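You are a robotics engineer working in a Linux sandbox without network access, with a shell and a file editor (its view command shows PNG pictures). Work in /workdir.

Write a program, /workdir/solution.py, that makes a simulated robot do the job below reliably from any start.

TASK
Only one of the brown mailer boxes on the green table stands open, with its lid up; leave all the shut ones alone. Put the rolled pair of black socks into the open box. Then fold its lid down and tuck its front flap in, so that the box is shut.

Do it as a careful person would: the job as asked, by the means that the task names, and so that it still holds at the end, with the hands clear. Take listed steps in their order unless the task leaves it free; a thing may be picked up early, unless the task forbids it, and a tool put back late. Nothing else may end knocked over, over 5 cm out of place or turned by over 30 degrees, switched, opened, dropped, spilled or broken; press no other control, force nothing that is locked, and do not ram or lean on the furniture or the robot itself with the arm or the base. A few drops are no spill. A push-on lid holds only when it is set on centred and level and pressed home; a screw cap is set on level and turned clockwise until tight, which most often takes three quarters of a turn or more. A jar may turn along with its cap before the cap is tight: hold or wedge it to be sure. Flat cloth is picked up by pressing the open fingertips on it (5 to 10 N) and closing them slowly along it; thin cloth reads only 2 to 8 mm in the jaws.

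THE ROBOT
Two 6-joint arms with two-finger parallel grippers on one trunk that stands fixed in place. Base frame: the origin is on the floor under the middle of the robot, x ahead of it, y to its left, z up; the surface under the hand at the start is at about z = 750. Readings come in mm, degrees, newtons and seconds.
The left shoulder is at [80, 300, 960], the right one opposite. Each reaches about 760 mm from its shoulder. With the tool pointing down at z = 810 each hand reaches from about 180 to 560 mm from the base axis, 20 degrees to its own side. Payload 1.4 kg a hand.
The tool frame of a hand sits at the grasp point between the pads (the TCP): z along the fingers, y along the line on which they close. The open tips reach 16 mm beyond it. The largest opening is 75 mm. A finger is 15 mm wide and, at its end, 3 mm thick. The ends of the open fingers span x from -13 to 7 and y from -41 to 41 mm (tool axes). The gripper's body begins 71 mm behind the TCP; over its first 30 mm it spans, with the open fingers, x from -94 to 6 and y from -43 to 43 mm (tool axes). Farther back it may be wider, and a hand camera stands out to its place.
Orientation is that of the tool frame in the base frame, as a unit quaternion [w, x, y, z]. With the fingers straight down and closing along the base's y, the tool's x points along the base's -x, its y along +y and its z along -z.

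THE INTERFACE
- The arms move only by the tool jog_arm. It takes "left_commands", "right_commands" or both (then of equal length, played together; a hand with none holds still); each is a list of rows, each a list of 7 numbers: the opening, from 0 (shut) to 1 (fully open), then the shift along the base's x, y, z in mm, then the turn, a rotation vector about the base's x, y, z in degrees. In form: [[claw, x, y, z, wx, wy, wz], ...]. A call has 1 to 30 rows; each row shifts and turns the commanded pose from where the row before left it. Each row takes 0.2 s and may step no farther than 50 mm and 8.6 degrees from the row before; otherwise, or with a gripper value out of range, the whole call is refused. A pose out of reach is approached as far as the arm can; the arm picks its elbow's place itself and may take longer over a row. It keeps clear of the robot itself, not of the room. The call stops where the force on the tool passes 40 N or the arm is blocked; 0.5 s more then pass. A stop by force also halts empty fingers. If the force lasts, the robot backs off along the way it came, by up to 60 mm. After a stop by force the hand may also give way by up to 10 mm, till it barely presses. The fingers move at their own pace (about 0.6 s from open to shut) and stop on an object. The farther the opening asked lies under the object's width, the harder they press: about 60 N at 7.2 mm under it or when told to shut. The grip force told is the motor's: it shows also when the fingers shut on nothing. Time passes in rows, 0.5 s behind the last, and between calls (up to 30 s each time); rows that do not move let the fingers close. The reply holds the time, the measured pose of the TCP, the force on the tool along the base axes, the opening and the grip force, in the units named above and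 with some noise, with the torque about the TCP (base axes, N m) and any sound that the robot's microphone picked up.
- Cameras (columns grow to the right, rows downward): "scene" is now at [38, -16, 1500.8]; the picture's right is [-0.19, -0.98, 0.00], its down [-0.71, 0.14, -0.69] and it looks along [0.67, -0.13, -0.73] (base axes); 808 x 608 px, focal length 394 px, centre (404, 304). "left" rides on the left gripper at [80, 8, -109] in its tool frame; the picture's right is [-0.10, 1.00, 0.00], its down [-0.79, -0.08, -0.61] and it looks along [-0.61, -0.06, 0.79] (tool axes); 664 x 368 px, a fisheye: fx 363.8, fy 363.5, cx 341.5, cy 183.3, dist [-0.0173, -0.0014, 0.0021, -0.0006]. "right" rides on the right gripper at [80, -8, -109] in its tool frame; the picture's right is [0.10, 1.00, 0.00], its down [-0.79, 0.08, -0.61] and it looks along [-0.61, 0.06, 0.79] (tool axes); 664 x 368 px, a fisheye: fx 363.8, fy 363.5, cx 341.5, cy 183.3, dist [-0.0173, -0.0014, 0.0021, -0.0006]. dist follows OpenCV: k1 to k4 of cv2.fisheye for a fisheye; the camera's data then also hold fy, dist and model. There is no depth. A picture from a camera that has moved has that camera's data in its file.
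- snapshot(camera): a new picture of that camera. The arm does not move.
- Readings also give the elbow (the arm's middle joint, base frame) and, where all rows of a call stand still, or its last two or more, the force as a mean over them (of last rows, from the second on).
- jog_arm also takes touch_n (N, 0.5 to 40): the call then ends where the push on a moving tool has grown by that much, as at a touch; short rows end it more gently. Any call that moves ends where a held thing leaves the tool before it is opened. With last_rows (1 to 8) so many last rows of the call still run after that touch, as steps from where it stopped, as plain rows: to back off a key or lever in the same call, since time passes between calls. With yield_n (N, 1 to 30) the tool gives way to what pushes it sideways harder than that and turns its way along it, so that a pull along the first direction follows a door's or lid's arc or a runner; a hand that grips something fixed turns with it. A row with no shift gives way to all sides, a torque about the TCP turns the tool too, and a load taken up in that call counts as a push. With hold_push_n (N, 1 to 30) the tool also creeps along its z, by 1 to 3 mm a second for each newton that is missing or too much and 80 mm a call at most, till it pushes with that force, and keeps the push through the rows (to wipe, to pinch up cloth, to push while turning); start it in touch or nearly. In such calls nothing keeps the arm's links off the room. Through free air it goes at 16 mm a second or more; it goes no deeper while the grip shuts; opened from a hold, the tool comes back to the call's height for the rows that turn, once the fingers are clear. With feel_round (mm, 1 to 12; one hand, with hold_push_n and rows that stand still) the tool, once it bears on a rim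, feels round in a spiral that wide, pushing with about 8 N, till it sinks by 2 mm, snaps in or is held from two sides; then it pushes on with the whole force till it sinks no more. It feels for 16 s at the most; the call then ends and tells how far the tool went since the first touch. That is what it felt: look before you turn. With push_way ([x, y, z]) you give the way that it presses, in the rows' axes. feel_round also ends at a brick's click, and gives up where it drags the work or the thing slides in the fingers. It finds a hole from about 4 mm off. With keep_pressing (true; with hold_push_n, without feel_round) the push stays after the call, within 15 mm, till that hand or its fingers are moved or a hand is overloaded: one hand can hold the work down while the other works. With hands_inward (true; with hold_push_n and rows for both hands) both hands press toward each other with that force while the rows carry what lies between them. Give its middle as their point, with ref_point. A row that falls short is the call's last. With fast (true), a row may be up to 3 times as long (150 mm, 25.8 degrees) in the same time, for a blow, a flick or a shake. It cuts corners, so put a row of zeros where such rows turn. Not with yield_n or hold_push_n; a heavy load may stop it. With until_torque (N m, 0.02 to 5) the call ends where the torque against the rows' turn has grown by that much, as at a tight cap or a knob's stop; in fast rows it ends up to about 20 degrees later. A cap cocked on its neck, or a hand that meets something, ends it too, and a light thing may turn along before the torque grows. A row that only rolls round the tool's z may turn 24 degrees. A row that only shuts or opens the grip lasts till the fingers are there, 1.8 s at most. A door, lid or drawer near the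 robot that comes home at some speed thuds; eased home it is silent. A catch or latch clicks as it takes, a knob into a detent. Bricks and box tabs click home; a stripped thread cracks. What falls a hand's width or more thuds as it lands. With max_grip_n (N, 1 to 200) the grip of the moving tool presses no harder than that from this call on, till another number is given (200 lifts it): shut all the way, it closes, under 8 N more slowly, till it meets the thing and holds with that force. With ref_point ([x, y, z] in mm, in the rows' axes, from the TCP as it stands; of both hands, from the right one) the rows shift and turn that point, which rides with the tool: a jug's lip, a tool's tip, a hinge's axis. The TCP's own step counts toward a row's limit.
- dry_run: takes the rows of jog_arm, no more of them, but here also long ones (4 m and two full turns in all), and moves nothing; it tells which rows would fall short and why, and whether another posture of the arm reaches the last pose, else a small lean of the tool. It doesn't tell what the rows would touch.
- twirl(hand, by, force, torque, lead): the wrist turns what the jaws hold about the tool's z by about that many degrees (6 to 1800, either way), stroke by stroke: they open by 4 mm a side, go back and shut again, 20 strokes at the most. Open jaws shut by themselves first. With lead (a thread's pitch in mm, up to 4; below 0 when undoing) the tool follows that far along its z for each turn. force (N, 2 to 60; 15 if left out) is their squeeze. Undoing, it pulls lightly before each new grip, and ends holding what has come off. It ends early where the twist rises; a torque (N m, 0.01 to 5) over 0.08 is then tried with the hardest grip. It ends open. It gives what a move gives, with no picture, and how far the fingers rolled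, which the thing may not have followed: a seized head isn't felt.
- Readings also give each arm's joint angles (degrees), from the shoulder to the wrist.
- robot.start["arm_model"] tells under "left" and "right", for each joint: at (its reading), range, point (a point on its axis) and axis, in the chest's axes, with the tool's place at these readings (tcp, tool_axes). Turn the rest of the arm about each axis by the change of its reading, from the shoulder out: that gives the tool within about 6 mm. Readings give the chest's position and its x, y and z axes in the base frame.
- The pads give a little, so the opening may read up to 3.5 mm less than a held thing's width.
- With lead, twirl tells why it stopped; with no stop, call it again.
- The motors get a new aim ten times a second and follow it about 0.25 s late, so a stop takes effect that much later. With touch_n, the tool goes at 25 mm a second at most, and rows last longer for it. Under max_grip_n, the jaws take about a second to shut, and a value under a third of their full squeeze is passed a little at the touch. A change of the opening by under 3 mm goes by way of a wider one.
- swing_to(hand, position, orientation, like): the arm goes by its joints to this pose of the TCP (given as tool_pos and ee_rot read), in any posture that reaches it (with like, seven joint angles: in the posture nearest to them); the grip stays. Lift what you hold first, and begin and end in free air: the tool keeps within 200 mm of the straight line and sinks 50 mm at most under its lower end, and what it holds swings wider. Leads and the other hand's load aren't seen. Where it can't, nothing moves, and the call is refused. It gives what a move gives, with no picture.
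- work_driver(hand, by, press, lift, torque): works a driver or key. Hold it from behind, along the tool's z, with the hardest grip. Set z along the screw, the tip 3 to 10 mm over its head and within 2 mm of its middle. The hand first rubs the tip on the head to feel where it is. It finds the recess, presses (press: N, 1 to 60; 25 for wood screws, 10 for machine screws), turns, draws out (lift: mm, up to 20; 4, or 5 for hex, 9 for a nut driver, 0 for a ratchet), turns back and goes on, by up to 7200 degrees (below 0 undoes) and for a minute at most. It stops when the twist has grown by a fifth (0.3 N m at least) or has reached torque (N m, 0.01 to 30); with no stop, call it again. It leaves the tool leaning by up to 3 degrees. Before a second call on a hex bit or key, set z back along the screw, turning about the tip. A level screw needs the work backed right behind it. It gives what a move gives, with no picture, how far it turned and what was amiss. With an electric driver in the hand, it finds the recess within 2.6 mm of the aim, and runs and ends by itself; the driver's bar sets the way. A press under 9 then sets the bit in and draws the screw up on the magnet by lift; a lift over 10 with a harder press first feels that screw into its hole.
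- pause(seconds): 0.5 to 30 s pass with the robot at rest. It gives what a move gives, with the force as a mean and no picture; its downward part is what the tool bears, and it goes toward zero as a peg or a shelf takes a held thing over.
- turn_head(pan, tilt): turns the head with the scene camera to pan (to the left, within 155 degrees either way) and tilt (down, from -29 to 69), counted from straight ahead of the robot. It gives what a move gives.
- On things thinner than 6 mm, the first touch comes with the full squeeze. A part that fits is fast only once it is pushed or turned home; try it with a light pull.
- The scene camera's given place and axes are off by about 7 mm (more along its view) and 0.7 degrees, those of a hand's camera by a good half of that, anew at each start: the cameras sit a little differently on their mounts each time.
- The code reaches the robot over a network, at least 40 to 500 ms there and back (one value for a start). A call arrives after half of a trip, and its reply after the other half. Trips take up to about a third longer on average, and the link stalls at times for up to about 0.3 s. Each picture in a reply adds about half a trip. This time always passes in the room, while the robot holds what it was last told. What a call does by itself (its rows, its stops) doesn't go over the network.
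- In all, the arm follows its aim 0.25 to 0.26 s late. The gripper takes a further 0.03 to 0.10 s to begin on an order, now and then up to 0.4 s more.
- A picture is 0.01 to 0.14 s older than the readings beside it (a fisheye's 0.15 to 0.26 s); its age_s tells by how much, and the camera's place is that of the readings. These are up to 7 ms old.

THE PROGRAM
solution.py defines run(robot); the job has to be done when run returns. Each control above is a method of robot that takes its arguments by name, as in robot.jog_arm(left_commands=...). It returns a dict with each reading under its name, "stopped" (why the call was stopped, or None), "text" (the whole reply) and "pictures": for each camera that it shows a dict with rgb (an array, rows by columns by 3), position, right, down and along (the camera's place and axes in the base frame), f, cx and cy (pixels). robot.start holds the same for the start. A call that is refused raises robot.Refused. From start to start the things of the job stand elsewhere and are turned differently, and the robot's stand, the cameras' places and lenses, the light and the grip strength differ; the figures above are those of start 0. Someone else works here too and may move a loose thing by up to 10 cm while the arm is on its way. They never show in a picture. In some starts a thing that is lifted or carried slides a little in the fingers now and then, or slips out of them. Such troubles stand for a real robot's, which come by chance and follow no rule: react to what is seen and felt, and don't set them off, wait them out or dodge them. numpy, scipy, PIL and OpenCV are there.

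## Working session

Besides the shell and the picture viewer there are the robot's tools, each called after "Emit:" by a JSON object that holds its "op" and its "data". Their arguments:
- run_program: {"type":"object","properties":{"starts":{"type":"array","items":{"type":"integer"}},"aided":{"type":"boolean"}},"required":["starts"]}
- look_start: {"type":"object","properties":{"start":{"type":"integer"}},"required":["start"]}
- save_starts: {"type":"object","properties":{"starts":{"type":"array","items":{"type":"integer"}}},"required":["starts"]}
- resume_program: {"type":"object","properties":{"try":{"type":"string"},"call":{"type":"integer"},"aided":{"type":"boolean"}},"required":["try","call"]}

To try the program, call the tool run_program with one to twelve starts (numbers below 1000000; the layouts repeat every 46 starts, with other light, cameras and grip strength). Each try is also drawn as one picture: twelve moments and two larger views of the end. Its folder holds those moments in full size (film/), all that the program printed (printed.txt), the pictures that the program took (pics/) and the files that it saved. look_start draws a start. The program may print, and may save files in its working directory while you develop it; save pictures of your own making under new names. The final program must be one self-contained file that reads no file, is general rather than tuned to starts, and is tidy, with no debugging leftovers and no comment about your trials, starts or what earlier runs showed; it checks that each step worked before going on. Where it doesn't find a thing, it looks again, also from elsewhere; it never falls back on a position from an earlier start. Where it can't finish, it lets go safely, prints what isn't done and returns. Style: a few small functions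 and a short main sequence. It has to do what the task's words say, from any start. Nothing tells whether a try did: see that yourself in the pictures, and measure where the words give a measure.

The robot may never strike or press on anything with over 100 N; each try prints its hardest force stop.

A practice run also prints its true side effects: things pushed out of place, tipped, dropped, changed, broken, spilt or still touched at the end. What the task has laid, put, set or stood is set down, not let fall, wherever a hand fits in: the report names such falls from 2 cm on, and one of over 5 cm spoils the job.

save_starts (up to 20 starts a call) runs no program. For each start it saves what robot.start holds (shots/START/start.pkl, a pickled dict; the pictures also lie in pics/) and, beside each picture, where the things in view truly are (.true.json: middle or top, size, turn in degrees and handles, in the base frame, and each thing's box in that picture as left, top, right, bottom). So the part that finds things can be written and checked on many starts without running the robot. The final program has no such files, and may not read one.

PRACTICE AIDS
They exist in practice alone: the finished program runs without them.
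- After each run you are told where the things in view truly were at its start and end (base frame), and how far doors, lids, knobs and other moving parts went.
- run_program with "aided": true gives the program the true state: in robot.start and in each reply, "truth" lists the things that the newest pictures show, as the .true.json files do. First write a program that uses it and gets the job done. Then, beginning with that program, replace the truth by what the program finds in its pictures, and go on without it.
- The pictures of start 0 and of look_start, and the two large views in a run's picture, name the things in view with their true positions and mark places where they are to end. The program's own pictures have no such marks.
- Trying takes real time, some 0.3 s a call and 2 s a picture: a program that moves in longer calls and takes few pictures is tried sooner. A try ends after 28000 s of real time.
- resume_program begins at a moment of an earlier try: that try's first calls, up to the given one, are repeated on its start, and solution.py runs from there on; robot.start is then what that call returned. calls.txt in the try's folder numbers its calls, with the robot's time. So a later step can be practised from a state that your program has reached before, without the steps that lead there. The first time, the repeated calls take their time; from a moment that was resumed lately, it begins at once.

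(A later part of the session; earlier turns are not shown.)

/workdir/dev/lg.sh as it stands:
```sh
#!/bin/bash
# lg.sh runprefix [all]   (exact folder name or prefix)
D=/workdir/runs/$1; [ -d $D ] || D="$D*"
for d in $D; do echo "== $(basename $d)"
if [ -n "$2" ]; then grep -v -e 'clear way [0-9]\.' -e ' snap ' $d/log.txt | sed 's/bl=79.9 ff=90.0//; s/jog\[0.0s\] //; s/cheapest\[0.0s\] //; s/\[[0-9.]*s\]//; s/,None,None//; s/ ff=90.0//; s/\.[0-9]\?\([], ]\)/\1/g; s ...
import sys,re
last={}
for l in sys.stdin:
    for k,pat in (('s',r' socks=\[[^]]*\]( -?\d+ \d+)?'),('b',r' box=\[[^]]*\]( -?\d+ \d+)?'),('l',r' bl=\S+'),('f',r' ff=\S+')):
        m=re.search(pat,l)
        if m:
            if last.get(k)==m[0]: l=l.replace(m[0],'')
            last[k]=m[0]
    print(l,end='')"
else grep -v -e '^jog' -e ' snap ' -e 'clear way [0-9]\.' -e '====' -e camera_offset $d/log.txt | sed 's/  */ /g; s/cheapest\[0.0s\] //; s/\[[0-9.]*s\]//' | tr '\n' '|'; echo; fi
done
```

Emit:
{"op": "run_program", "data": {"starts": [21,25,28,29,30,31,32,33], "aided": true}}

```text
start 21: the program ran to its end; ended at 159 s after 67 calls; force stops 0; side effects: none; picture: runs/025_start21/film.png
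truly, at the start (base frame, mm): rolled socks middle [653.0, 198.0, 780.0], turned 125.0 degrees; mailer box top [484.0, -46.0, 753.0], turned -135.0 degrees; mailer box lid middle [573.0, -134.0, 979.0], turned to 79.9 degrees (shut 0.0, open 112.0); front flap middle [546.0, -108.0, 1166.0], turned to 90.0 degrees (shut 0.0, open 90.0); dust flap middle [431.0, -229.0, 971.0], turned to 0.0 degrees (shut 0.0, open 60.0); bagged grey top middle [310.0, -509.0, 783.0], turned -136.0 degrees; bagged light blue top middle [288.0, -530.0, 798.0], turned -133.0 degrees; bagged black top middle [334.0, -524.0, 764.0], turned -137.0 degrees; bagged rainbow top middle [300.0, -599.0, 815.0], turned -138.0 degrees; mailer box middle [485.0, -47.0, 792.0], turned -135.0 degrees; dust flap middle [668.0, 7.0, 971.0], turned to 0.0 degrees (shut 0.0, open 60.0); bagged orange sweatshirt middle [499.0, -683.0, 775.0], turned -138.0 degrees
truly, at the end (base frame, mm): rolled socks middle [474.0, -58.0, 777.0]; mailer box lid middle [486.0, -47.0, 832.0], turned to -0.0 degrees (shut 0.0, open 112.0); front flap middle [381.0, 58.0, 793.0], turned to 0.1 degrees (shut 0.0, open 90.0); bagged light blue top middle [288.0, -530.0, 798.0], turned -133.0 degrees; bagged grey top middle [310.0, -509.0, 783.0], turned -136.0 degrees; bagged rainbow top middle [300.0, -599.0, 815.0], turned -138.0 degrees; bagged black top middle [334.0, -524.0, 764.0], turned -137.0 degrees; dust flap middle [369.0, -167.0, 798.0], turned to 0.8 degrees (shut 0.0, open 60.0); bagged yellow top middle [475.0, -724.0, 797.0], turned -147.0 degrees; bagged orange sweatshirt middle [499.0, -683.0, 775.0], turned -138.0 degrees
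truly, parts that move: mailer box lid turns from 0 (shut) to 112 (open) degrees: 79.9 at the start, -0 to 79.9 on the way, -0 at the end; front flap turns from 0 (shut) to 90 (open) degrees: 90 at the start, -0 to 90 on the way, 0.1 at the end; dust flap turns from 0 (shut) to 60 (open) degrees: 0 at the start, 0 to 0.2 on the way, 0.2 at the end; dust flap turns from 0 (shut) to 60 (open) degrees: 0 at the start, 0 to 0 on the way, 0 at the end; dust flap turns from 0 (shut) to 60 (open) degrees: 0 at the start, 0 to 0.8 on the way, 0.8 at the end; dust flap turns from 0 (shut) to 60 (open) degrees: 0 at the start, 0 to 0.2 on the way, 0.2 at the end; dust flap turns from 0 (shut) to 60 (open) degrees: 0.2 at the start, 0.2 to 0.8 on the way, 0.8 at the end; dust flap turns from 0 (shut) to 60 (open) degrees: 0.2 at the start, 0.2 to 0.8 on the way, 0.8 at the end
The socks are in the box and the box is shut.

start 25: the program ran to its end; ended at 175 s after 73 calls; force stops 0; side effects: none; picture: runs/025_start25/film.png
truly, at the start (base frame, mm): rolled socks middle [643.0, 291.0, 780.0], turned -34.0 degrees; mailer box top [588.0, -79.0, 753.0], turned -135.0 degrees; mailer box lid middle [677.0, -168.0, 979.0], turned to 79.9 degrees (shut 0.0, open 112.0); front flap middle [650.0, -141.0, 1166.0], turned to 90.0 degrees (shut 0.0, open 90.0); bagged grey top middle [345.0, -473.0, 783.0], turned -136.0 degrees; bagged light blue top middle [323.0, -495.0, 798.0], turned -133.0 degrees; bagged black top middle [370.0, -488.0, 764.0], turned -137.0 degrees; dust flap middle [535.0, -263.0, 971.0], turned to 0.0 degrees (shut 0.0, open 60.0); bagged rainbow top middle [335.0, -563.0, 815.0], turned -138.0 degrees; mailer box middle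 [589.0, -80.0, 792.0], turned -135.0 degrees; bagged orange sweatshirt middle [534.0, -647.0, 775.0], turned -138.0 degrees; bagged yellow top middle [510.0, -688.0, 797.0], turned -147.0 degrees
truly, at the end (base frame, mm): rolled socks middle [568.0, -29.0, 778.0]; mailer box lid middle [590.0, -80.0, 832.0], turned to -0.0 degrees (shut 0.0, open 112.0); front flap middle [485.0, 25.0, 793.0], turned to 0.1 degrees (shut 0.0, open 90.0); bagged light blue top middle [323.0, -495.0, 798.0], turned -133.0 degrees; bagged grey top middle [345.0, -473.0, 783.0], turned -136.0 degrees; bagged rainbow top middle [335.0, -563.0, 815.0], turned -138.0 degrees; bagged black top middle [370.0, -488.0, 764.0], turned -137.0 degrees; dust flap middle [473.0, -201.0, 798.0], turned to 0.8 degrees (shut 0.0, open 60.0); bagged yellow top middle [510.0, -688.0, 797.0], turned -147.0 degrees; bagged orange sweatshirt middle [534.0, -647.0, 775.0], turned -138.0 degrees
truly, parts that move: mailer box lid turns from 0 (shut) to 112 (open) degrees: 79.9 at the start, -0 to 79.9 on the way, -0 at the end; front flap turns from 0 (shut) to 90 (open) degrees: 90 at the start, 0.1 to 90 on the way, 0.1 at the end; dust flap turns from 0 (shut) to 60 (open) degrees: 0 at the start, 0 to 0.8 on the way, 0.8 at the end; dust flap turns from 0 (shut) to 60 (open) degrees: 0 at the start, 0 to 0.3 on the way, 0.3 at the end; dust flap turns from 0 (shut) to 60 (open) degrees: 0 at the start, 0 to 0.2 on the way, 0.2 at the end; front flap turns from 0 (shut) to 90 (open) degrees: 90 at the start, 90 to 90 on the way, 90 at the end; front flap turns from 0 (shut) to 90 (open) degrees: 0 at the start, 0 to 0 on the way, 0 at the end; dust flap turns from 0 (shut) to 60 (open) degrees: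 0.3 at the start, 0.3 to 0.3 on the way, 0.3 at the end
The socks are in the box and the box is shut.

start 28: the program ran to its end; ended at 180 s after 76 calls; force stops 0; side effects: none; picture: runs/025_start28/film.png
truly, at the start (base frame, mm): rolled socks middle [619.0, 199.0, 780.0], turned 48.0 degrees; mailer box top [515.0, -77.0, 753.0], turned -135.0 degrees; mailer box lid middle [604.0, -165.0, 979.0], turned to 79.9 degrees (shut 0.0, open 112.0); front flap middle [577.0, -139.0, 1166.0], turned to 90.0 degrees (shut 0.0, open 90.0); dust flap middle [462.0, -261.0, 971.0], turned to 0.0 degrees (shut 0.0, open 60.0); bagged grey top middle [345.0, -544.0, 783.0], turned -136.0 degrees; bagged light blue top middle [323.0, -566.0, 798.0], turned -133.0 degrees; bagged black top middle [370.0, -559.0, 764.0], turned -137.0 degrees; mailer box middle [516.0, -78.0, 792.0], turned -135.0 degrees; bagged rainbow top middle [335.0, -634.0, 815.0], turned -138.0 degrees; dust flap middle [699.0, -24.0, 971.0], turned to 0.0 degrees (shut 0.0, open 60.0)
truly, at the end (base frame, mm): rolled socks middle [513.0, -67.0, 780.0]; mailer box lid middle [517.0, -78.0, 832.0], turned to -0.0 degrees (shut 0.0, open 112.0); front flap middle [412.0, 27.0, 793.0], turned to 0.1 degrees (shut 0.0, open 90.0); bagged light blue top middle [323.0, -566.0, 798.0], turned -133.0 degrees; bagged grey top middle [345.0, -544.0, 783.0], turned -136.0 degrees; bagged rainbow top middle [335.0, -634.0, 815.0], turned -138.0 degrees; bagged black top middle [370.0, -559.0, 764.0], turned -137.0 degrees; dust flap middle [399.0, -198.0, 798.0], turned to 1.0 degrees (shut 0.0, open 60.0)
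truly, parts that move: mailer box lid turns from 0 (shut) to 112 (open) degrees: 79.9 at the start, -0 to 79.9 on the way, -0 at the end; front flap turns from 0 (shut) to 90 (open) degrees: 90 at the start, -0 to 90 on the way, 0.1 at the end; dust flap turns from 0 (shut) to 60 (open) degrees: 0 at the start, 0 to 0.3 on the way, 0.3 at the end; dust flap turns from 0 (shut) to 60 (open) degrees: 0 at the start, 0 to 0.1 on the way, 0.1 at the end; dust flap turns from 0 (shut) to 60 (open) degrees: 0 at the start, 0 to 1 on the way, 1 at the end; dust flap turns from 0 (shut) to 60 (open) degrees: 0.2 at the start, 0.2 to 0.3 on the way, 0.3 at the end; dust flap turns from 0 (shut) to 60 (open) degrees: 0.4 at the start, 0.4 to 0.4 on the way, 0.4 at the end; dust flap turns from 0 (shut) to 60 (open) degrees: 0.4 at the start, 0.4 to 0.4 on the way, 0.4 at the end
The socks are in the box and the box is shut.

start 29: the program ran to its end; ended at 183 s after 87 calls; force stops 0; side effects: none; picture: runs/025_start29/film.png
truly, at the start (base frame, mm): rolled socks middle [396.0, 211.0, 780.0], turned 151.0 degrees; mailer box top [583.0, -39.0, 753.0], turned -45.0 degrees; mailer box lid middle [672.0, 49.0, 979.0], turned to 79.9 degrees (shut 0.0, open 112.0); front flap middle [645.0, 23.0, 1166.0], turned to 90.0 degrees (shut 0.0, open 90.0); bagged navy top middle [488.0, 455.0, 782.0], turned -43.0 degrees; dust flap middle [530.0, 145.0, 971.0], turned to 0.0 degrees (shut 0.0, open 60.0); bagged checked shirt middle [517.0, 504.0, 763.0], turned -44.0 degrees; mailer box middle [584.0, -38.0, 792.0], turned -45.0 degrees; dust flap middle [767.0, -92.0, 971.0], turned to 0.0 degrees (shut 0.0, open 60.0); front flap middle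 [663.0, 649.0, 877.0], turned to 0.0 degrees (shut 0.0, open 90.0); front flap middle [661.0, 643.0, 961.0], turned to 0.0 degrees (shut 0.0, open 90.0); front flap middle [664.0, 647.0, 793.0], turned to 0.0 degrees (shut 0.0, open 90.0)
truly, at the end (base frame, mm): rolled socks middle [502.0, -32.0, 780.0]; mailer box lid middle [588.0, -38.0, 832.0], turned to -0.0 degrees (shut 0.0, open 112.0); front flap middle [484.0, -143.0, 793.0], turned to 0.1 degrees (shut 0.0, open 90.0); bagged navy top middle [488.0, 455.0, 782.0], turned -43.0 degrees; bagged checked shirt middle [517.0, 504.0, 763.0], turned -44.0 degrees
truly, parts that move: mailer box lid turns from 0 (shut) to 112 (open) degrees: 79.9 at the start, -0 to 79.9 on the way, -0 at the end; front flap turns from 0 (shut) to 90 (open) degrees: 90 at the start, 90 to 90 on the way, 90 at the end; dust flap turns from 0 (shut) to 60 (open) degrees: 0 at the start, 0 to 0.1 on the way, 0.1 at the end; dust flap turns from 0 (shut) to 60 (open) degrees: 0 at the start, 0 to 0.1 on the way, 0.1 at the end; front flap turns from 0 (shut) to 90 (open) degrees: 0 at the start, 0 to 0 on the way, 0 at the end; front flap turns from 0 (shut) to 90 (open) degrees: 0 at the start, 0 to 0 on the way, 0 at the end; front flap turns from 0 (shut) to 90 (open) degrees: 0 at the start, 0 to 0 on the way, 0 at the end; front flap turns from 0 (shut) to 90 (open) degrees: 0 at the start, 0 to 0 on the way, 0 at the end
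stow_socks: the socks do not lie where they were seen
The socks are in the box and the box is shut.

start 30: the program ran to its end; ended at 184 s after 74 calls; force stops 0; side effects: none; picture: runs/025_start30/film.png
truly, at the start (base frame, mm): rolled socks middle [653.0, 194.0, 780.0], turned -134.0 degrees; mailer box top [599.0, -161.0, 753.0], turned -135.0 degrees; mailer box lid middle [687.0, -249.0, 979.0], turned to 79.9 degrees (shut 0.0, open 112.0); front flap middle [661.0, -222.0, 1166.0], turned to 90.0 degrees (shut 0.0, open 90.0); dust flap middle [546.0, -344.0, 971.0], turned to 0.0 degrees (shut 0.0, open 60.0); bagged grey top middle [345.0, -544.0, 783.0], turned -136.0 degrees; bagged light blue top middle [323.0, -566.0, 798.0], turned -133.0 degrees; bagged black top middle [370.0, -559.0, 764.0], turned -137.0 degrees; bagged rainbow top middle [335.0, -634.0, 815.0], turned -138.0 degrees; mailer box middle [600.0, -161.0, 792.0], turned -135.0 degrees
truly, at the end (base frame, mm): rolled socks middle [597.0, -168.0, 778.0]; mailer box lid middle [606.0, -163.0, 832.0], turned to -0.0 degrees (shut 0.0, open 112.0); front flap middle [501.0, -57.0, 793.0], turned to 0.1 degrees (shut 0.0, open 90.0); bagged light blue top middle [323.0, -566.0, 798.0], turned -133.0 degrees; bagged grey top middle [345.0, -544.0, 783.0], turned -136.0 degrees; bagged rainbow top middle [335.0, -634.0, 815.0], turned -138.0 degrees; bagged black top middle [370.0, -559.0, 764.0], turned -137.0 degrees; dust flap middle [488.0, -283.0, 798.0], turned to 0.9 degrees (shut 0.0, open 60.0)
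truly, parts that move: mailer box lid turns from 0 (shut) to 112 (open) degrees: 79.9 at the start, -0 to 79.9 on the way, -0 at the end; front flap turns from 0 (shut) to 90 (open) degrees: 90 at the start, 0.1 to 90 on the way, 0.1 at the end; dust flap turns from 0 (shut) to 60 (open) degrees: 0 at the start, 0 to 0.9 on the way, 0.9 at the end; dust flap turns from 0 (shut) to 60 (open) degrees: 0 at the start, 0 to 0 on the way, 0 at the end; dust flap turns from 0 (shut) to 60 (open) degrees: 0 at the start, 0 to 0.2 on the way, 0.2 at the end; front flap turns from 0 (shut) to 90 (open) degrees: 90 at the start, 90 to 90 on the way, 90 at the end; front flap turns from 0 (shut) to 90 (open) degrees: 0 at the start, 0 to 0 on the way, 0 at the end; dust flap turns from 0 (shut) to 60 (open) degrees: 0 at the start, 0 to 0.2 on the way, 0.2 at the end
The socks are in the box and the box is shut.

start 31: the program ran to its end; ended at 160 s after 73 calls; force stops 0; side effects: none; picture: runs/025_start31/film.png
truly, at the start (base frame, mm): rolled socks middle [675.0, 306.0, 780.0], turned -105.0 degrees; mailer box top [482.0, -20.0, 753.0], turned -136.0 degrees; mailer box lid middle [569.0, -109.0, 979.0], turned to 79.9 degrees (shut 0.0, open 112.0); front flap middle [543.0, -83.0, 1166.0], turned to 90.0 degrees (shut 0.0, open 90.0); dust flap middle [426.0, -202.0, 971.0], turned to 0.0 degrees (shut 0.0, open 60.0); bagged grey top middle [274.0, -473.0, 783.0], turned -136.0 degrees; bagged black top middle [299.0, -488.0, 764.0], turned -137.0 degrees; bagged light blue top middle [252.0, -495.0, 798.0], turned -133.0 degrees; bagged rainbow top middle [264.0, -563.0, 815.0], turned -138.0 degrees; mailer box middle [483.0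, -21.0, 792.0], turned -136.0 degrees; bagged orange sweatshirt middle [464.0, -647.0, 775.0], turned -138.0 degrees; dust flap middle [667.0, 30.0, 971.0], turned to 0.0 degrees (shut 0.0, open 60.0); bagged yellow top middle [440.0, -688.0, 797.0], turned -147.0 degrees; ribbon middle [732.0, -555.0, 751.0], its own corners [[799.0, -581.0, 751.0], [762.0, -617.0, 751.0], [746.0, -625.0, 751.0], [788.0, -595.0, 751.0]], 100% lying open
truly, at the end (base frame, mm): rolled socks middle [485.0, -23.0, 778.0]; mailer box lid middle [483.0, -20.0, 832.0], turned to -0.0 degrees (shut 0.0, open 112.0); front flap middle [380.0, 86.0, 793.0], turned to 0.0 degrees (shut 0.0, open 90.0); bagged light blue top middle [252.0, -495.0, 798.0], turned -133.0 degrees; bagged grey top middle [274.0, -473.0, 783.0], turned -136.0 degrees; bagged rainbow top middle [264.0, -563.0, 815.0], turned -138.0 degrees; bagged black top middle [299.0, -488.0, 764.0], turned -137.0 degrees; dust flap middle [364.0, -139.0, 798.0], turned to 0.9 degrees (shut 0.0, open 60.0); bagged yellow top middle [440.0, -688.0, 797.0], turned -147.0 degrees; bagged orange sweatshirt middle [464.0, -647.0, 775.0], turned -138.0 degrees
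truly, parts that move: mailer box lid turns from 0 (shut) to 112 (open) degrees: 79.9 at the start, -0 to 79.9 on the way, -0 at the end; front flap turns from 0 (shut) to 90 (open) degrees: 90 at the start, -0 to 90 on the way, 0 at the end; dust flap turns from 0 (shut) to 60 (open) degrees: 0 at the start, 0 to 0.1 on the way, 0.1 at the end; dust flap turns from 0 (shut) to 60 (open) degrees: 0 at the start, 0 to 0.1 on the way, 0.1 at the end; dust flap turns from 0 (shut) to 60 (open) degrees: 0 at the start, 0 to 0.9 on the way, 0.9 at the end; dust flap turns from 0 (shut) to 60 (open) degrees: 0.2 at the start, 0.2 to 0.3 on the way, 0.3 at the end; dust flap turns from 0 (shut) to 60 (open) degrees: 0.2 at the start, 0.2 to 0.2 on the way, 0.2 at the end; dust flap turns from 0 (shut) to 60 (open) degrees: 0.2 at the start, 0.2 to 0.3 on the way, 0.3 at the end
The socks are in the box and the box is shut.

start 32: the program ran to its end; ended at 181 s after 74 calls; force stops 0; side effects: none; picture: runs/025_start32/film.png
truly, at the start (base frame, mm): rolled socks middle [689.0, 185.0, 780.0], turned -166.0 degrees; mailer box top [601.0, -156.0, 753.0], turned -137.0 degrees; mailer box lid middle [685.0, -248.0, 979.0], turned to 79.9 degrees (shut 0.0, open 112.0); front flap middle [660.0, -220.0, 1166.0], turned to 90.0 degrees (shut 0.0, open 90.0); bagged grey top middle [310.0, -509.0, 783.0], turned -136.0 degrees; bagged light blue top middle [288.0, -530.0, 798.0], turned -133.0 degrees; dust flap middle [540.0, -337.0, 971.0], turned to 0.0 degrees (shut 0.0, open 60.0); bagged black top middle [334.0, -524.0, 764.0], turned -137.0 degrees; bagged rainbow top middle [300.0, -599.0, 815.0], turned -138.0 degrees; mailer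 box middle [602.0, -156.0, 792.0], turned -137.0 degrees; bagged orange sweatshirt middle [499.0, -683.0, 775.0], turned -138.0 degrees
truly, at the end (base frame, mm): rolled socks middle [552.0, -178.0, 778.0]; mailer box lid middle [604.0, -157.0, 832.0], turned to -0.0 degrees (shut 0.0, open 112.0); front flap middle [504.0, -47.0, 793.0], turned to 0.1 degrees (shut 0.0, open 90.0); bagged light blue top middle [288.0, -530.0, 798.0], turned -133.0 degrees; bagged grey top middle [310.0, -509.0, 783.0], turned -136.0 degrees; bagged rainbow top middle [300.0, -599.0, 815.0], turned -138.0 degrees; bagged black top middle [334.0, -524.0, 764.0], turned -137.0 degrees; dust flap middle [482.0, -271.0, 798.0], turned to 0.9 degrees (shut 0.0, open 60.0); bagged yellow top middle [475.0, -724.0, 797.0], turned -147.0 degrees; bagged orange sweatshirt middle [499.0, -683.0, 775.0], turned -138.0 degrees
truly, parts that move: mailer box lid turns from 0 (shut) to 112 (open) degrees: 79.9 at the start, -0 to 79.9 on the way, -0 at the end; front flap turns from 0 (shut) to 90 (open) degrees: 90 at the start, -0 to 90 on the way, 0.1 at the end; dust flap turns from 0 (shut) to 60 (open) degrees: 0 at the start, 0 to 0.9 on the way, 0.9 at the end; dust flap turns from 0 (shut) to 60 (open) degrees: 0 at the start, 0 to 0.2 on the way, 0.2 at the end; dust flap turns from 0 (shut) to 60 (open) degrees: 0 at the start, 0 to 0.1 on the way, 0.1 at the end; dust flap turns from 0 (shut) to 60 (open) degrees: 0.2 at the start, 0.2 to 0.2 on the way, 0.2 at the end; dust flap turns from 0 (shut) to 60 (open) degrees: 0.2 at the start, 0.2 to 0.3 on the way, 0.3 at the end; dust flap turns from 0 (shut) to 60 (open) degrees: 0.2 at the start, 0.2 to 0.3 on the way, 0.3 at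 the end
The socks are in the box and the box is shut.

start 33: the program ran to its end; ended at 148 s after 68 calls; force stops 0; side effects: none; picture: runs/025_start33/film.png
truly, at the start (base frame, mm): rolled socks middle [645.0, 222.0, 780.0], turned -112.0 degrees; mailer box top [523.0, -85.0, 753.0], turned -135.0 degrees; mailer box lid middle [612.0, -173.0, 979.0], turned to 79.9 degrees (shut 0.0, open 112.0); front flap middle [585.0, -147.0, 1166.0], turned to 90.0 degrees (shut 0.0, open 90.0); dust flap middle [470.0, -268.0, 971.0], turned to 0.0 degrees (shut 0.0, open 60.0); bagged grey top middle [345.0, -544.0, 783.0], turned -136.0 degrees; bagged light blue top middle [323.0, -566.0, 798.0], turned -133.0 degrees; bagged black top middle [370.0, -559.0, 764.0], turned -137.0 degrees; mailer box middle [524.0, -86.0, 792.0], turned -135.0 degrees; bagged rainbow top middle [335.0, -634.0, 815.0], turned -138.0 degrees
truly, at the end (base frame, mm): rolled socks middle [480.0, -52.0, 780.0]; mailer box lid middle [524.0, -86.0, 832.0], turned to -0.0 degrees (shut 0.0, open 112.0); front flap middle [420.0, 20.0, 793.0], turned to 0.1 degrees (shut 0.0, open 90.0); bagged light blue top middle [323.0, -566.0, 798.0], turned -133.0 degrees; bagged grey top middle [345.0, -544.0, 783.0], turned -136.0 degrees; bagged rainbow top middle [335.0, -634.0, 815.0], turned -138.0 degrees; bagged black top middle [370.0, -559.0, 764.0], turned -137.0 degrees; dust flap middle [407.0, -206.0, 798.0], turned to 0.7 degrees (shut 0.0, open 60.0)
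truly, parts that move: mailer box lid turns from 0 (shut) to 112 (open) degrees: 79.9 at the start, -0 to 79.9 on the way, -0 at the end; front flap turns from 0 (shut) to 90 (open) degrees: 90 at the start, -0 to 90 on the way, 0.1 at the end; dust flap turns from 0 (shut) to 60 (open) degrees: 0 at the start, 0 to 0.7 on the way, 0.7 at the end; dust flap turns from 0 (shut) to 60 (open) degrees: 0 at the start, 0 to 0.2 on the way, 0.2 at the end; dust flap turns from 0 (shut) to 60 (open) degrees: 0 at the start, 0 to 0.2 on the way, 0.2 at the end; dust flap turns from 0 (shut) to 60 (open) degrees: 0.2 at the start, 0.2 to 0.7 on the way, 0.7 at the end; dust flap turns from 0 (shut) to 60 (open) degrees: 0.2 at the start, 0.2 to 0.7 on the way, 0.7 at the end
The socks are in the box and the box is shut.
```

```bash
cd /workdir/dev; python3 sm.py 025 2>&1 | sed 's/ r\.[0-9]*:[-0-9,]*//g' | cut -c1-420
```

```text
025_start21 B472,-44,-135,82,85 R649,203 l-30 w31 R470,-63 #48:thud(e4) B476,-48,-135,0,83 #61:thud(e19) B476,-48,-135,0,-1 OK
025_start25 B588,-88,-135,80,89 R644,282 l-36 r0.0:0,672,-482 R586,206 A-2,4 w30 w27 R565,-31 #55:thud(e3) B584,-81,-136,-1,82 #66:thud(e5) B586,-83,-135,-1,0 OK
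025_start28 B526,-85,-136,81,82 R637,189 l0 R672,147 A-13,7 w31 B514,-79,-135,81,79 R515,-69 #58:thud(e4) B513,-77,-136,-1,80 #70:thud(e11) B514,-79,-136,-2,2 OK
025_start29 B602,-35,-45,79,89 R417,211 l-6 <<stow_socks: the socks do not lie where they were seen>> B586,-35,-45,80,88 R333,194 l-6 w33 w30 R505,-30 #67:thud(e7) B579,-39,-45,0,79 #80:thud(e10) B585,-38,-45,0,-2 OK
025_start30 B612,-157,-135,80,89 R665,206 l-42 R666,207 A-17,-21 A-2,-3 w32 w29 B596,-178,-135,79,93 R589,-180 #56:thud(e5) B594,-174,-135,-1,80 #67:thud(e5) B601,-176,-135,-1,-4 OK
025_start31 B473,-9,-136,81,86 R668,328 l-24 R668,328 A4,-24 A1,-1 #32: stopped in row 4: the held thing left the tool w37 w30 B477,-29,-135,81,83 R484,-33 #55:thud(e4) B478,-29,-136,-1,85 B480,-30,-135,0,2 OK
025_start32 B619,-164,-137,79,89 R707,187 l-42 R744,124 A-20,-2 w30 B602,-162,-137,79,91 R551,-185 #55:thud(e3) B601,-159,-138,-1,79 #67:thud(e5) B603,-161,-138,0,-4 OK
025_start33 B532,-90,-135,80,84 B533,-89,-135,81,94 R655,223 l0 w31 B520,-92,-135,81,94 R481,-59 #51:thud(e1) B520,-90,-135,-1,79 #62:thud(e9) B520,-90,-135,-1,0 OK
```

```bash
cd /workdir/dev; cp main.py v4.py; ./lg.sh 025_start31 all | grep -E '^ ?#(2[89]|3[0-6]) ' | cut -c1-170; ./lg.sh 025_start29 all | sed -n '/find_box =/,/PRINT/p' | grep -v -e camera_off | cut -c1-150; python3 t41.py 025_start31 2>&1 | tail -3
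```

```text
#28 l t=55 n=5 at=[669 304 783] err=[-1 -2 5] 0 q=[-1 71 38 47 -18 -73] F=[-6 0 1] w=75
#31 l t=58 n=2 at=[671 304 777] err=[1 -1 9] 0 q=[-1 71 40 44 -18 -73] F=[-7 0 1] w=75
 #32 !! [] stopped in row 4 (left hand): the held thing left the tool; the commanded pose is now the measured one
#32 l t=62 n=8 at=[672 304 772] err=[0 0 0] 0 q=[-1 72 39 44 -18 -73] F=[7 0 0] w=37 socks=[673 307 773]
#33 l t=63 n=4 at=[673 303 776] err=[1 0 3] 0 q=[-1 72 39 44 -18 -73] F=[-7 0 0] w=30 socks=[675 307 775]
#34 l t=66 n=8 at=[668 304 909] err=[-3 0 -14] 1 q=[-1 58 37 54 -18 -73] F=[-4 -1 -2] w=30 socks=[671 308 907]
#35 l t=70 n=17 at=[473 -21 912] err=[-1 1 0] 0 q=[-40 42 62 51 -18 -47] F=[7 -5 2] w=29 socks=[482 -15 911]
find_box ========
find_roll [417 210 773] 151 local [48 305 23]
take the socks to the box 0.4
choose_grasp left -6
reach the socks 0.0
#12 l t=24 n=9 at=[405 217 941] err=[-5 3 1] 0 q=[-14 15 93 58 2 15] F=[-3 1 0] w=75
#13 l t=25 n=5 at=[386 227 866] err=[0 -1 3] 0 q=[-14 21 103 49 2 16] F=[-5 0 1] w=75
fit_roll 0.96 [399 215 774] 150
fit_roll 0.96 [398 215 774] 150
fit_roll 0.97 [399 215 772] 150
align [-17 4 0]
close_in ========
reach the socks 0.0
#16 l t=29 n=6 at=[394 222 816] err=[2 1 5] 0 q=[-14 27 107 40 2 16] F=[0 0 2] w=75 socks=[327 189 780] 156 0
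#17 l t=30 n=1 at=[392 219 814] err=[2 1 4] 0 q=[-15 27 107 40 2 15] F=[0 0 2] w=75 o=[235 -418 986]
fit_roll 0.91 [323 200 781] 154
fit_roll 0.92 [323 200 781] 155
fit_roll 0.98 [324 199 778] 154
PRINT stow_socks: the socks do not lie where they were seen
025_start31 l z.in=0.67 z.z=-0.74 fiterr=-2: (-7 h23 e11 f0 s0) (-7 h19 e17 f0 s0) |
```

Emit:
{"op": "run_program", "data": {"starts": [35,36,38,40,43,44,0], "aided": true}}

```text
start 35: the program ran to its end; ended at 161 s after 67 calls; force stops 0; side effects: none; picture: runs/026_start35/film.png
truly, at the start (base frame, mm): rolled socks middle [372.0, 126.0, 780.0], turned 85.0 degrees; mailer box top [576.0, -46.0, 753.0], turned -45.0 degrees; mailer box lid middle [665.0, 42.0, 979.0], turned to 79.9 degrees (shut 0.0, open 112.0); front flap middle [638.0, 16.0, 1166.0], turned to 90.0 degrees (shut 0.0, open 90.0); bagged navy top middle [488.0, 455.0, 782.0], turned -43.0 degrees; dust flap middle [523.0, 138.0, 971.0], turned to 0.0 degrees (shut 0.0, open 60.0); bagged checked shirt middle [517.0, 504.0, 763.0], turned -44.0 degrees; mailer box middle [577.0, -45.0, 792.0], turned -45.0 degrees; dust flap middle [760.0, -99.0, 971.0], turned to 0.0 degrees (shut 0.0, open 60.0); front flap middle [663.0, 649.0, 877.0], turned to 0.0 degrees (shut 0.0, open 90.0); front flap middle [661.0, 643.0, 961.0], turned to 0.0 degrees (shut 0.0, open 90.0); front flap middle [664.0, 647.0, 793.0], turned to 0.0 degrees (shut 0.0, open 90.0)
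truly, at the end (base frame, mm): rolled socks middle [529.0, -75.0, 780.0]; mailer box top [578.0, -46.0, 753.0], turned -45.0 degrees; mailer box lid middle [579.0, -45.0, 832.0], turned to -0.0 degrees (shut 0.0, open 112.0); front flap middle [474.0, -150.0, 793.0], turned to 0.1 degrees (shut 0.0, open 90.0); bagged navy top middle [488.0, 455.0, 782.0], turned -43.0 degrees; bagged checked shirt middle [517.0, 504.0, 763.0], turned -44.0 degrees; dust flap middle [462.0, 75.0, 798.0], turned to 0.8 degrees (shut 0.0, open 60.0)
truly, parts that move: mailer box lid turns from 0 (shut) to 112 (open) degrees: 79.9 at the start, -0 to 79.9 on the way, -0 at the end; front flap turns from 0 (shut) to 90 (open) degrees: 90 at the start, 90 to 90 on the way, 90 at the end; dust flap turns from 0 (shut) to 60 (open) degrees: 0 at the start, 0 to 0.2 on the way, 0.2 at the end; dust flap turns from 0 (shut) to 60 (open) degrees: 0 at the start, 0 to 0.1 on the way, 0.1 at the end; front flap turns from 0 (shut) to 90 (open) degrees: 0 at the start, 0 to 0 on the way, 0 at the end; front flap turns from 0 (shut) to 90 (open) degrees: 0 at the start, 0 to 0 on the way, 0 at the end; front flap turns from 0 (shut) to 90 (open) degrees: 0 at the start, 0 to 0 on the way, 0 at the end; front flap turns from 0 (shut) to 90 (open) degrees: 0 at the start, 0 to 0 on the way, 0 at the end
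The socks are in the box and the box is shut.

start 36: the program ran to its end; ended at 190 s after 74 calls; force stops 0; side effects: none; picture: runs/026_start36/film.png
truly, at the start (base frame, mm): rolled socks middle [598.0, 173.0, 780.0], turned 93.0 degrees; mailer box top [554.0, -186.0, 753.0], turned -135.0 degrees; mailer box lid middle [642.0, -274.0, 979.0], turned to 79.9 degrees (shut 0.0, open 112.0); front flap middle [616.0, -248.0, 1166.0], turned to 90.0 degrees (shut 0.0, open 90.0); dust flap middle [501.0, -369.0, 971.0], turned to 0.0 degrees (shut 0.0, open 60.0); bagged grey top middle [274.0, -544.0, 783.0], turned -136.0 degrees; bagged light blue top middle [252.0, -566.0, 798.0], turned -133.0 degrees; bagged black top middle [299.0, -559.0, 764.0], turned -137.0 degrees; mailer box middle [554.0, -187.0, 792.0], turned -135.0 degrees; bagged rainbow top middle [264.0, -634.0, 815.0], turned -138.0 degrees
truly, at the end (base frame, mm): rolled socks middle [570.0, -176.0, 778.0]; mailer box lid middle [555.0, -188.0, 832.0], turned to -0.0 degrees (shut 0.0, open 112.0); front flap middle [451.0, -82.0, 793.0], turned to 0.1 degrees (shut 0.0, open 90.0); bagged light blue top middle [252.0, -566.0, 798.0], turned -133.0 degrees; bagged grey top middle [274.0, -544.0, 783.0], turned -136.0 degrees; bagged black top middle [299.0, -559.0, 764.0], turned -137.0 degrees; bagged rainbow top middle [264.0, -634.0, 815.0], turned -138.0 degrees; dust flap middle [438.0, -307.0, 798.0], turned to 0.8 degrees (shut 0.0, open 60.0); bagged orange sweatshirt middle [464.0, -718.0, 775.0], turned -138.0 degrees; bagged yellow top middle [440.0, -759.0, 797.0], turned -147.0 degrees; mailer box middle [555.0, -187.0, 792.0], turned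 -135.0 degrees
truly, parts that move: mailer box lid turns from 0 (shut) to 112 (open) degrees: 79.9 at the start, -0 to 79.9 on the way, -0 at the end; front flap turns from 0 (shut) to 90 (open) degrees: 90 at the start, 0.1 to 90 on the way, 0.1 at the end; dust flap turns from 0 (shut) to 60 (open) degrees: 0 at the start, 0 to 0.8 on the way, 0.8 at the end; dust flap turns from 0 (shut) to 60 (open) degrees: 0 at the start, 0 to 0.2 on the way, 0.2 at the end; dust flap turns from 0 (shut) to 60 (open) degrees: 0 at the start, 0 to 0 on the way, 0 at the end; front flap turns from 0 (shut) to 90 (open) degrees: 90 at the start, 90 to 90 on the way, 90 at the end; front flap turns from 0 (shut) to 90 (open) degrees: 0 at the start, 0 to 0 on the way, 0 at the end; dust flap turns from 0 (shut) to 60 (open) degrees: 0 at the start, 0 to 0.1 on the way, 0.1 at the end
The socks are in the box and the box is shut.

start 38: the program ran to its end; ended at 192 s after 77 calls; force stops 0; side effects: none; picture: runs/026_start38/film.png
truly, at the start (base frame, mm): rolled socks middle [643.0, 236.0, 780.0], turned 141.0 degrees; mailer box top [474.0, -36.0, 753.0], turned -135.0 degrees; mailer box lid middle [563.0, -124.0, 979.0], turned to 79.9 degrees (shut 0.0, open 112.0); front flap middle [536.0, -98.0, 1166.0], turned to 90.0 degrees (shut 0.0, open 90.0); dust flap middle [421.0, -220.0, 971.0], turned to 0.0 degrees (shut 0.0, open 60.0); bagged grey top middle [310.0, -509.0, 783.0], turned -136.0 degrees; bagged light blue top middle [288.0, -530.0, 798.0], turned -133.0 degrees; bagged black top middle [334.0, -524.0, 764.0], turned -137.0 degrees; bagged rainbow top middle [300.0, -599.0, 815.0], turned -138.0 degrees; mailer box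 middle [475.0, -37.0, 792.0], turned -135.0 degrees; dust flap middle [658.0, 17.0, 971.0], turned to 0.0 degrees (shut 0.0, open 60.0); bagged orange sweatshirt middle [499.0, -683.0, 775.0], turned -138.0 degrees
truly, at the end (base frame, mm): rolled socks middle [503.0, -53.0, 777.0]; mailer box lid middle [476.0, -37.0, 832.0], turned to -0.0 degrees (shut 0.0, open 112.0); front flap middle [371.0, 69.0, 793.0], turned to 0.1 degrees (shut 0.0, open 90.0); bagged light blue top middle [288.0, -530.0, 798.0], turned -133.0 degrees; bagged grey top middle [310.0, -509.0, 783.0], turned -136.0 degrees; bagged rainbow top middle [300.0, -599.0, 815.0], turned -138.0 degrees; bagged black top middle [334.0, -524.0, 764.0], turned -137.0 degrees; dust flap middle [358.0, -157.0, 798.0], turned to 0.9 degrees (shut 0.0, open 60.0); bagged yellow top middle [475.0, -724.0, 797.0], turned -147.0 degrees; bagged orange sweatshirt middle [499.0, -683.0, 775.0], turned -138.0 degrees
truly, parts that move: mailer box lid turns from 0 (shut) to 112 (open) degrees: 79.9 at the start, -0 to 79.9 on the way, -0 at the end; front flap turns from 0 (shut) to 90 (open) degrees: 90 at the start, -0 to 90 on the way, 0.1 at the end; dust flap turns from 0 (shut) to 60 (open) degrees: 0 at the start, 0 to 0.2 on the way, 0.2 at the end; dust flap turns from 0 (shut) to 60 (open) degrees: 0 at the start, 0 to 0.1 on the way, 0.1 at the end; dust flap turns from 0 (shut) to 60 (open) degrees: 0 at the start, 0 to 0.9 on the way, 0.9 at the end; dust flap turns from 0 (shut) to 60 (open) degrees: 0.2 at the start, 0.2 to 0.2 on the way, 0.2 at the end; dust flap turns from 0 (shut) to 60 (open) degrees: 0.3 at the start, 0.3 to 0.9 on the way, 0.9 at the end; dust flap turns from 0 (shut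) to 60 (open) degrees: 0.3 at the start, 0.3 to 0.9 on the way, 0.9 at the end
The socks are in the box and the box is shut.

start 40: the program ran to its end; ended at 173 s after 76 calls; force stops 0; side effects: none; picture: runs/026_start40/film.png
truly, at the start (base frame, mm): rolled socks middle [651.0, 196.0, 780.0], turned -5.0 degrees; mailer box top [556.0, -118.0, 753.0], turned -135.0 degrees; mailer box lid middle [645.0, -206.0, 979.0], turned to 79.9 degrees (shut 0.0, open 112.0); front flap middle [618.0, -180.0, 1166.0], turned to 90.0 degrees (shut 0.0, open 90.0); dust flap middle [504.0, -302.0, 971.0], turned to 0.0 degrees (shut 0.0, open 60.0); bagged grey top middle [310.0, -509.0, 783.0], turned -136.0 degrees; bagged light blue top middle [288.0, -530.0, 798.0], turned -133.0 degrees; bagged black top middle [334.0, -524.0, 764.0], turned -137.0 degrees; bagged rainbow top middle [300.0, -599.0, 815.0], turned -138.0 degrees; mailer box middle [557.0, -119.0, 792.0], turned -135.0 degrees; bagged orange sweatshirt middle [499.0, -683.0, 775.0], turned -138.0 degrees
truly, at the end (base frame, mm): rolled socks middle [582.0, -122.0, 778.0]; mailer box lid middle [558.0, -119.0, 832.0], turned to -0.0 degrees (shut 0.0, open 112.0); front flap middle [453.0, -14.0, 793.0], turned to 0.1 degrees (shut 0.0, open 90.0); bagged light blue top middle [288.0, -530.0, 798.0], turned -133.0 degrees; bagged grey top middle [310.0, -509.0, 783.0], turned -136.0 degrees; bagged rainbow top middle [300.0, -599.0, 815.0], turned -138.0 degrees; bagged black top middle [334.0, -524.0, 764.0], turned -137.0 degrees; dust flap middle [441.0, -239.0, 798.0], turned to 0.9 degrees (shut 0.0, open 60.0); bagged yellow top middle [475.0, -724.0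, 797.0], turned -147.0 degrees; bagged orange sweatshirt middle [499.0, -683.0, 775.0], turned -138.0 degrees
truly, parts that move: mailer box lid turns from 0 (shut) to 112 (open) degrees: 79.9 at the start, -0 to 79.9 on the way, -0 at the end; front flap turns from 0 (shut) to 90 (open) degrees: 90 at the start, 0.1 to 90 on the way, 0.1 at the end; dust flap turns from 0 (shut) to 60 (open) degrees: 0 at the start, 0 to 0.9 on the way, 0.9 at the end; dust flap turns from 0 (shut) to 60 (open) degrees: 0 at the start, 0 to 0 on the way, 0 at the end; dust flap turns from 0 (shut) to 60 (open) degrees: 0 at the start, 0 to 0.3 on the way, 0.3 at the end; front flap turns from 0 (shut) to 90 (open) degrees: 90 at the start, 90 to 90 on the way, 90 at the end; front flap turns from 0 (shut) to 90 (open) degrees: 0 at the start, 0 to 0 on the way, 0 at the end; dust flap turns from 0 (shut) to 60 (open) degrees: 0 at the start, 0 to 0 on the way, 0 at the end
The socks are in the box and the box is shut.

start 43: the program ran to its end; ended at 219 s after 99 calls; force stops 0; side effects: none; picture: runs/026_start43/film.png
truly, at the start (base frame, mm): rolled socks middle [658.0, 158.0, 780.0], turned 41.0 degrees; mailer box top [514.0, -76.0, 753.0], turned -135.0 degrees; mailer box lid middle [602.0, -164.0, 979.0], turned to 79.9 degrees (shut 0.0, open 112.0); front flap middle [576.0, -138.0, 1166.0], turned to 90.0 degrees (shut 0.0, open 90.0); dust flap middle [461.0, -259.0, 971.0], turned to 0.0 degrees (shut 0.0, open 60.0); bagged grey top middle [345.0, -544.0, 783.0], turned -136.0 degrees; bagged light blue top middle [323.0, -566.0, 798.0], turned -133.0 degrees; bagged black top middle [370.0, -559.0, 764.0], turned -137.0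 degrees; mailer box middle [515.0, -76.0, 792.0], turned -135.0 degrees; bagged rainbow top middle [335.0, -634.0, 815.0], turned -138.0 degrees; dust flap middle [698.0, -23.0, 971.0], turned to 0.0 degrees (shut 0.0, open 60.0)
truly, at the end (base frame, mm): rolled socks middle [658.0, 158.0, 780.0], turned 41.0 degrees; mailer box top [514.0, -76.0, 753.0], turned -135.0 degrees; mailer box lid middle [602.0, -164.0, 979.0], turned to 79.9 degrees (shut 0.0, open 112.0); front flap middle [576.0, -138.0, 1166.0], turned to 90.0 degrees (shut 0.0, open 90.0); bagged light blue top middle [323.0, -566.0, 798.0], turned -133.0 degrees; bagged grey top middle [345.0, -544.0, 783.0], turned -136.0 degrees; dust flap middle [461.0, -259.0, 971.0], turned to 0.0 degrees (shut 0.0, open 60.0); bagged rainbow top middle [335.0, -634.0, 815.0], turned -138.0 degrees; bagged black top middle [370.0, -559.0, 764.0], turned -137.0 degrees
truly, parts that move: mailer box lid turns from 0 (shut) to 112 (open) degrees: 79.9 at the start, 79.9 to 79.9 on the way, 79.9 at the end; front flap turns from 0 (shut) to 90 (open) degrees: 90 at the start, 90 to 90 on the way, 90 at the end; dust flap turns from 0 (shut) to 60 (open) degrees: 0 at the start, 0 to 0 on the way, 0 at the end; dust flap turns from 0 (shut) to 60 (open) degrees: 0 at the start, 0 to 0 on the way, 0 at the end; dust flap turns from 0 (shut) to 60 (open) degrees: 0 at the start, 0 to 0 on the way, 0 at the end
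stow_socks: the socks do not lie where they were seen
stow_socks: the socks do not lie where they were seen
stow_socks: the socks do not lie where they were seen
stow_socks: the socks do not lie where they were seen
stow_socks: the socks do not lie where they were seen
stow_socks: the socks do not lie where they were seen
Not done: stow socks, make room, fold lid, tuck flap

start 44: the program ran to its end; ended at 172 s after 66 calls; force stops 0; side effects: none; picture: runs/026_start44/film.png
truly, at the start (base frame, mm): rolled socks middle [680.0, 123.0, 780.0], turned 127.0 degrees; mailer box top [598.0, -160.0, 753.0], turned -135.0 degrees; mailer box lid middle [687.0, -248.0, 979.0], turned to 79.9 degrees (shut 0.0, open 112.0); front flap middle [660.0, -222.0, 1166.0], turned to 90.0 degrees (shut 0.0, open 90.0); bagged grey top middle [310.0, -509.0, 783.0], turned -136.0 degrees; bagged light blue top middle [288.0, -530.0, 798.0], turned -133.0 degrees; dust flap middle [545.0, -343.0, 971.0], turned to 0.0 degrees (shut 0.0, open 60.0); bagged black top middle [334.0, -524.0, 764.0], turned -137.0 degrees; bagged rainbow top middle [300.0, -599.0, 815.0], turned -138.0 degrees; mailer box middle [599.0, -161.0, 792.0], turned -135.0 degrees; bagged orange sweatshirt middle [499.0, -683.0, 775.0], turned -138.0 degrees
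truly, at the end (base frame, mm): rolled socks middle [597.0, -160.0, 777.0]; mailer box lid middle [605.0, -164.0, 832.0], turned to -0.0 degrees (shut 0.0, open 112.0); front flap middle [501.0, -58.0, 793.0], turned to 0.1 degrees (shut 0.0, open 90.0); bagged light blue top middle [288.0, -530.0, 798.0], turned -133.0 degrees; bagged grey top middle [310.0, -509.0, 783.0], turned -136.0 degrees; bagged rainbow top middle [300.0, -599.0, 815.0], turned -138.0 degrees; bagged black top middle [334.0, -524.0, 764.0], turned -137.0 degrees; dust flap middle [487.0, -283.0, 798.0], turned to 0.9 degrees (shut 0.0, open 60.0); bagged yellow top middle [475.0, -724.0, 797.0], turned -147.0 degrees; bagged orange sweatshirt middle [499.0, -683.0, 775.0], turned -138.0 degrees
truly, parts that move: mailer box lid turns from 0 (shut) to 112 (open) degrees: 79.9 at the start, -0 to 79.9 on the way, -0 at the end; front flap turns from 0 (shut) to 90 (open) degrees: 90 at the start, 0.1 to 90 on the way, 0.1 at the end; dust flap turns from 0 (shut) to 60 (open) degrees: 0 at the start, 0 to 0.9 on the way, 0.9 at the end; dust flap turns from 0 (shut) to 60 (open) degrees: 0 at the start, 0 to 0 on the way, 0 at the end; dust flap turns from 0 (shut) to 60 (open) degrees: 0 at the start, 0 to 0 on the way, 0 at the end; dust flap turns from 0 (shut) to 60 (open) degrees: 0 at the start, 0 to 0 on the way, 0 at the end; dust flap turns from 0 (shut) to 60 (open) degrees: 0.1 at the start, 0.1 to 0.3 on the way, 0.3 at the end; dust flap turns from 0 (shut) to 60 (open) degrees: 0.1 at the start, 0.1 to 0.1 on the way, 0.1 at the end
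The socks are in the box and the box is shut.

start 0: the program ran to its end; ended at 141 s after 63 calls; force stops 0; side effects: none; picture: runs/026_start0/film.png
truly, at the start (base frame, mm): rolled socks middle [680.0, 156.0, 780.0], turned 118.0 degrees; mailer box top [511.0, -82.0, 753.0], turned -130.0 degrees; mailer box lid middle [606.0, -162.0, 979.0], turned to 79.9 degrees (shut 0.0, open 112.0); front flap middle [578.0, -138.0, 1166.0], turned to 90.0 degrees (shut 0.0, open 90.0); dust flap middle [474.0, -269.0, 971.0], turned to 0.0 degrees (shut 0.0, open 60.0); bagged grey top middle [310.0, -509.0, 783.0], turned -136.0 degrees; bagged light blue top middle [288.0, -530.0, 798.0], turned -133.0 degrees; bagged black top middle [334.0, -524.0, 764.0], turned -137.0 degrees; bagged rainbow top middle [300.0, -599.0, 815.0], turned -138.0 degrees; mailer box middle [511.0, -83.0, 792.0], turned -130.0 degrees; dust flap middle [689.0, -13.0, 971.0], turned to 0.0 degrees (shut 0.0, open 60.0); bagged orange sweatshirt middle [499.0, -683.0, 775.0], turned -138.0 degrees
truly, at the end (base frame, mm): rolled socks middle [548.0, -121.0, 778.0]; mailer box lid middle [512.0, -83.0, 832.0], turned to -0.0 degrees (shut 0.0, open 112.0); front flap middle [398.0, 13.0, 793.0], turned to 0.1 degrees (shut 0.0, open 90.0); bagged light blue top middle [288.0, -530.0, 798.0], turned -133.0 degrees; bagged grey top middle [310.0, -509.0, 783.0], turned -136.0 degrees; bagged rainbow top middle [300.0, -599.0, 815.0], turned -138.0 degrees; bagged black top middle [334.0, -524.0, 764.0], turned -137.0 degrees; dust flap middle [405.0, -212.0, 798.0], turned to 0.8 degrees (shut 0.0, open 60.0); bagged yellow top middle [475.0, -724.0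, 797.0], turned -147.0 degrees; bagged orange sweatshirt middle [499.0, -683.0, 775.0], turned -138.0 degrees
truly, parts that move: mailer box lid turns from 0 (shut) to 112 (open) degrees: 79.9 at the start, -0 to 79.9 on the way, -0 at the end; front flap turns from 0 (shut) to 90 (open) degrees: 90 at the start, -0 to 90 on the way, 0.1 at the end; dust flap turns from 0 (shut) to 60 (open) degrees: 0 at the start, 0 to 0.3 on the way, 0.3 at the end; dust flap turns from 0 (shut) to 60 (open) degrees: 0 at the start, 0 to 0.2 on the way, 0.2 at the end; dust flap turns from 0 (shut) to 60 (open) degrees: 0 at the start, 0 to 0.8 on the way, 0.8 at the end; front flap turns from 0 (shut) to 90 (open) degrees: 90 at the start, 90 to 90 on the way, 90 at the end; front flap turns from 0 (shut) to 90 (open) degrees: 0 at the start, 0 to 0 on the way, 0 at the end; front flap turns from 0 (shut) to 90 (open) degrees: 90 at the start, 90 to 90 on the way, 90 at the end
The socks are in the box and the box is shut.
```

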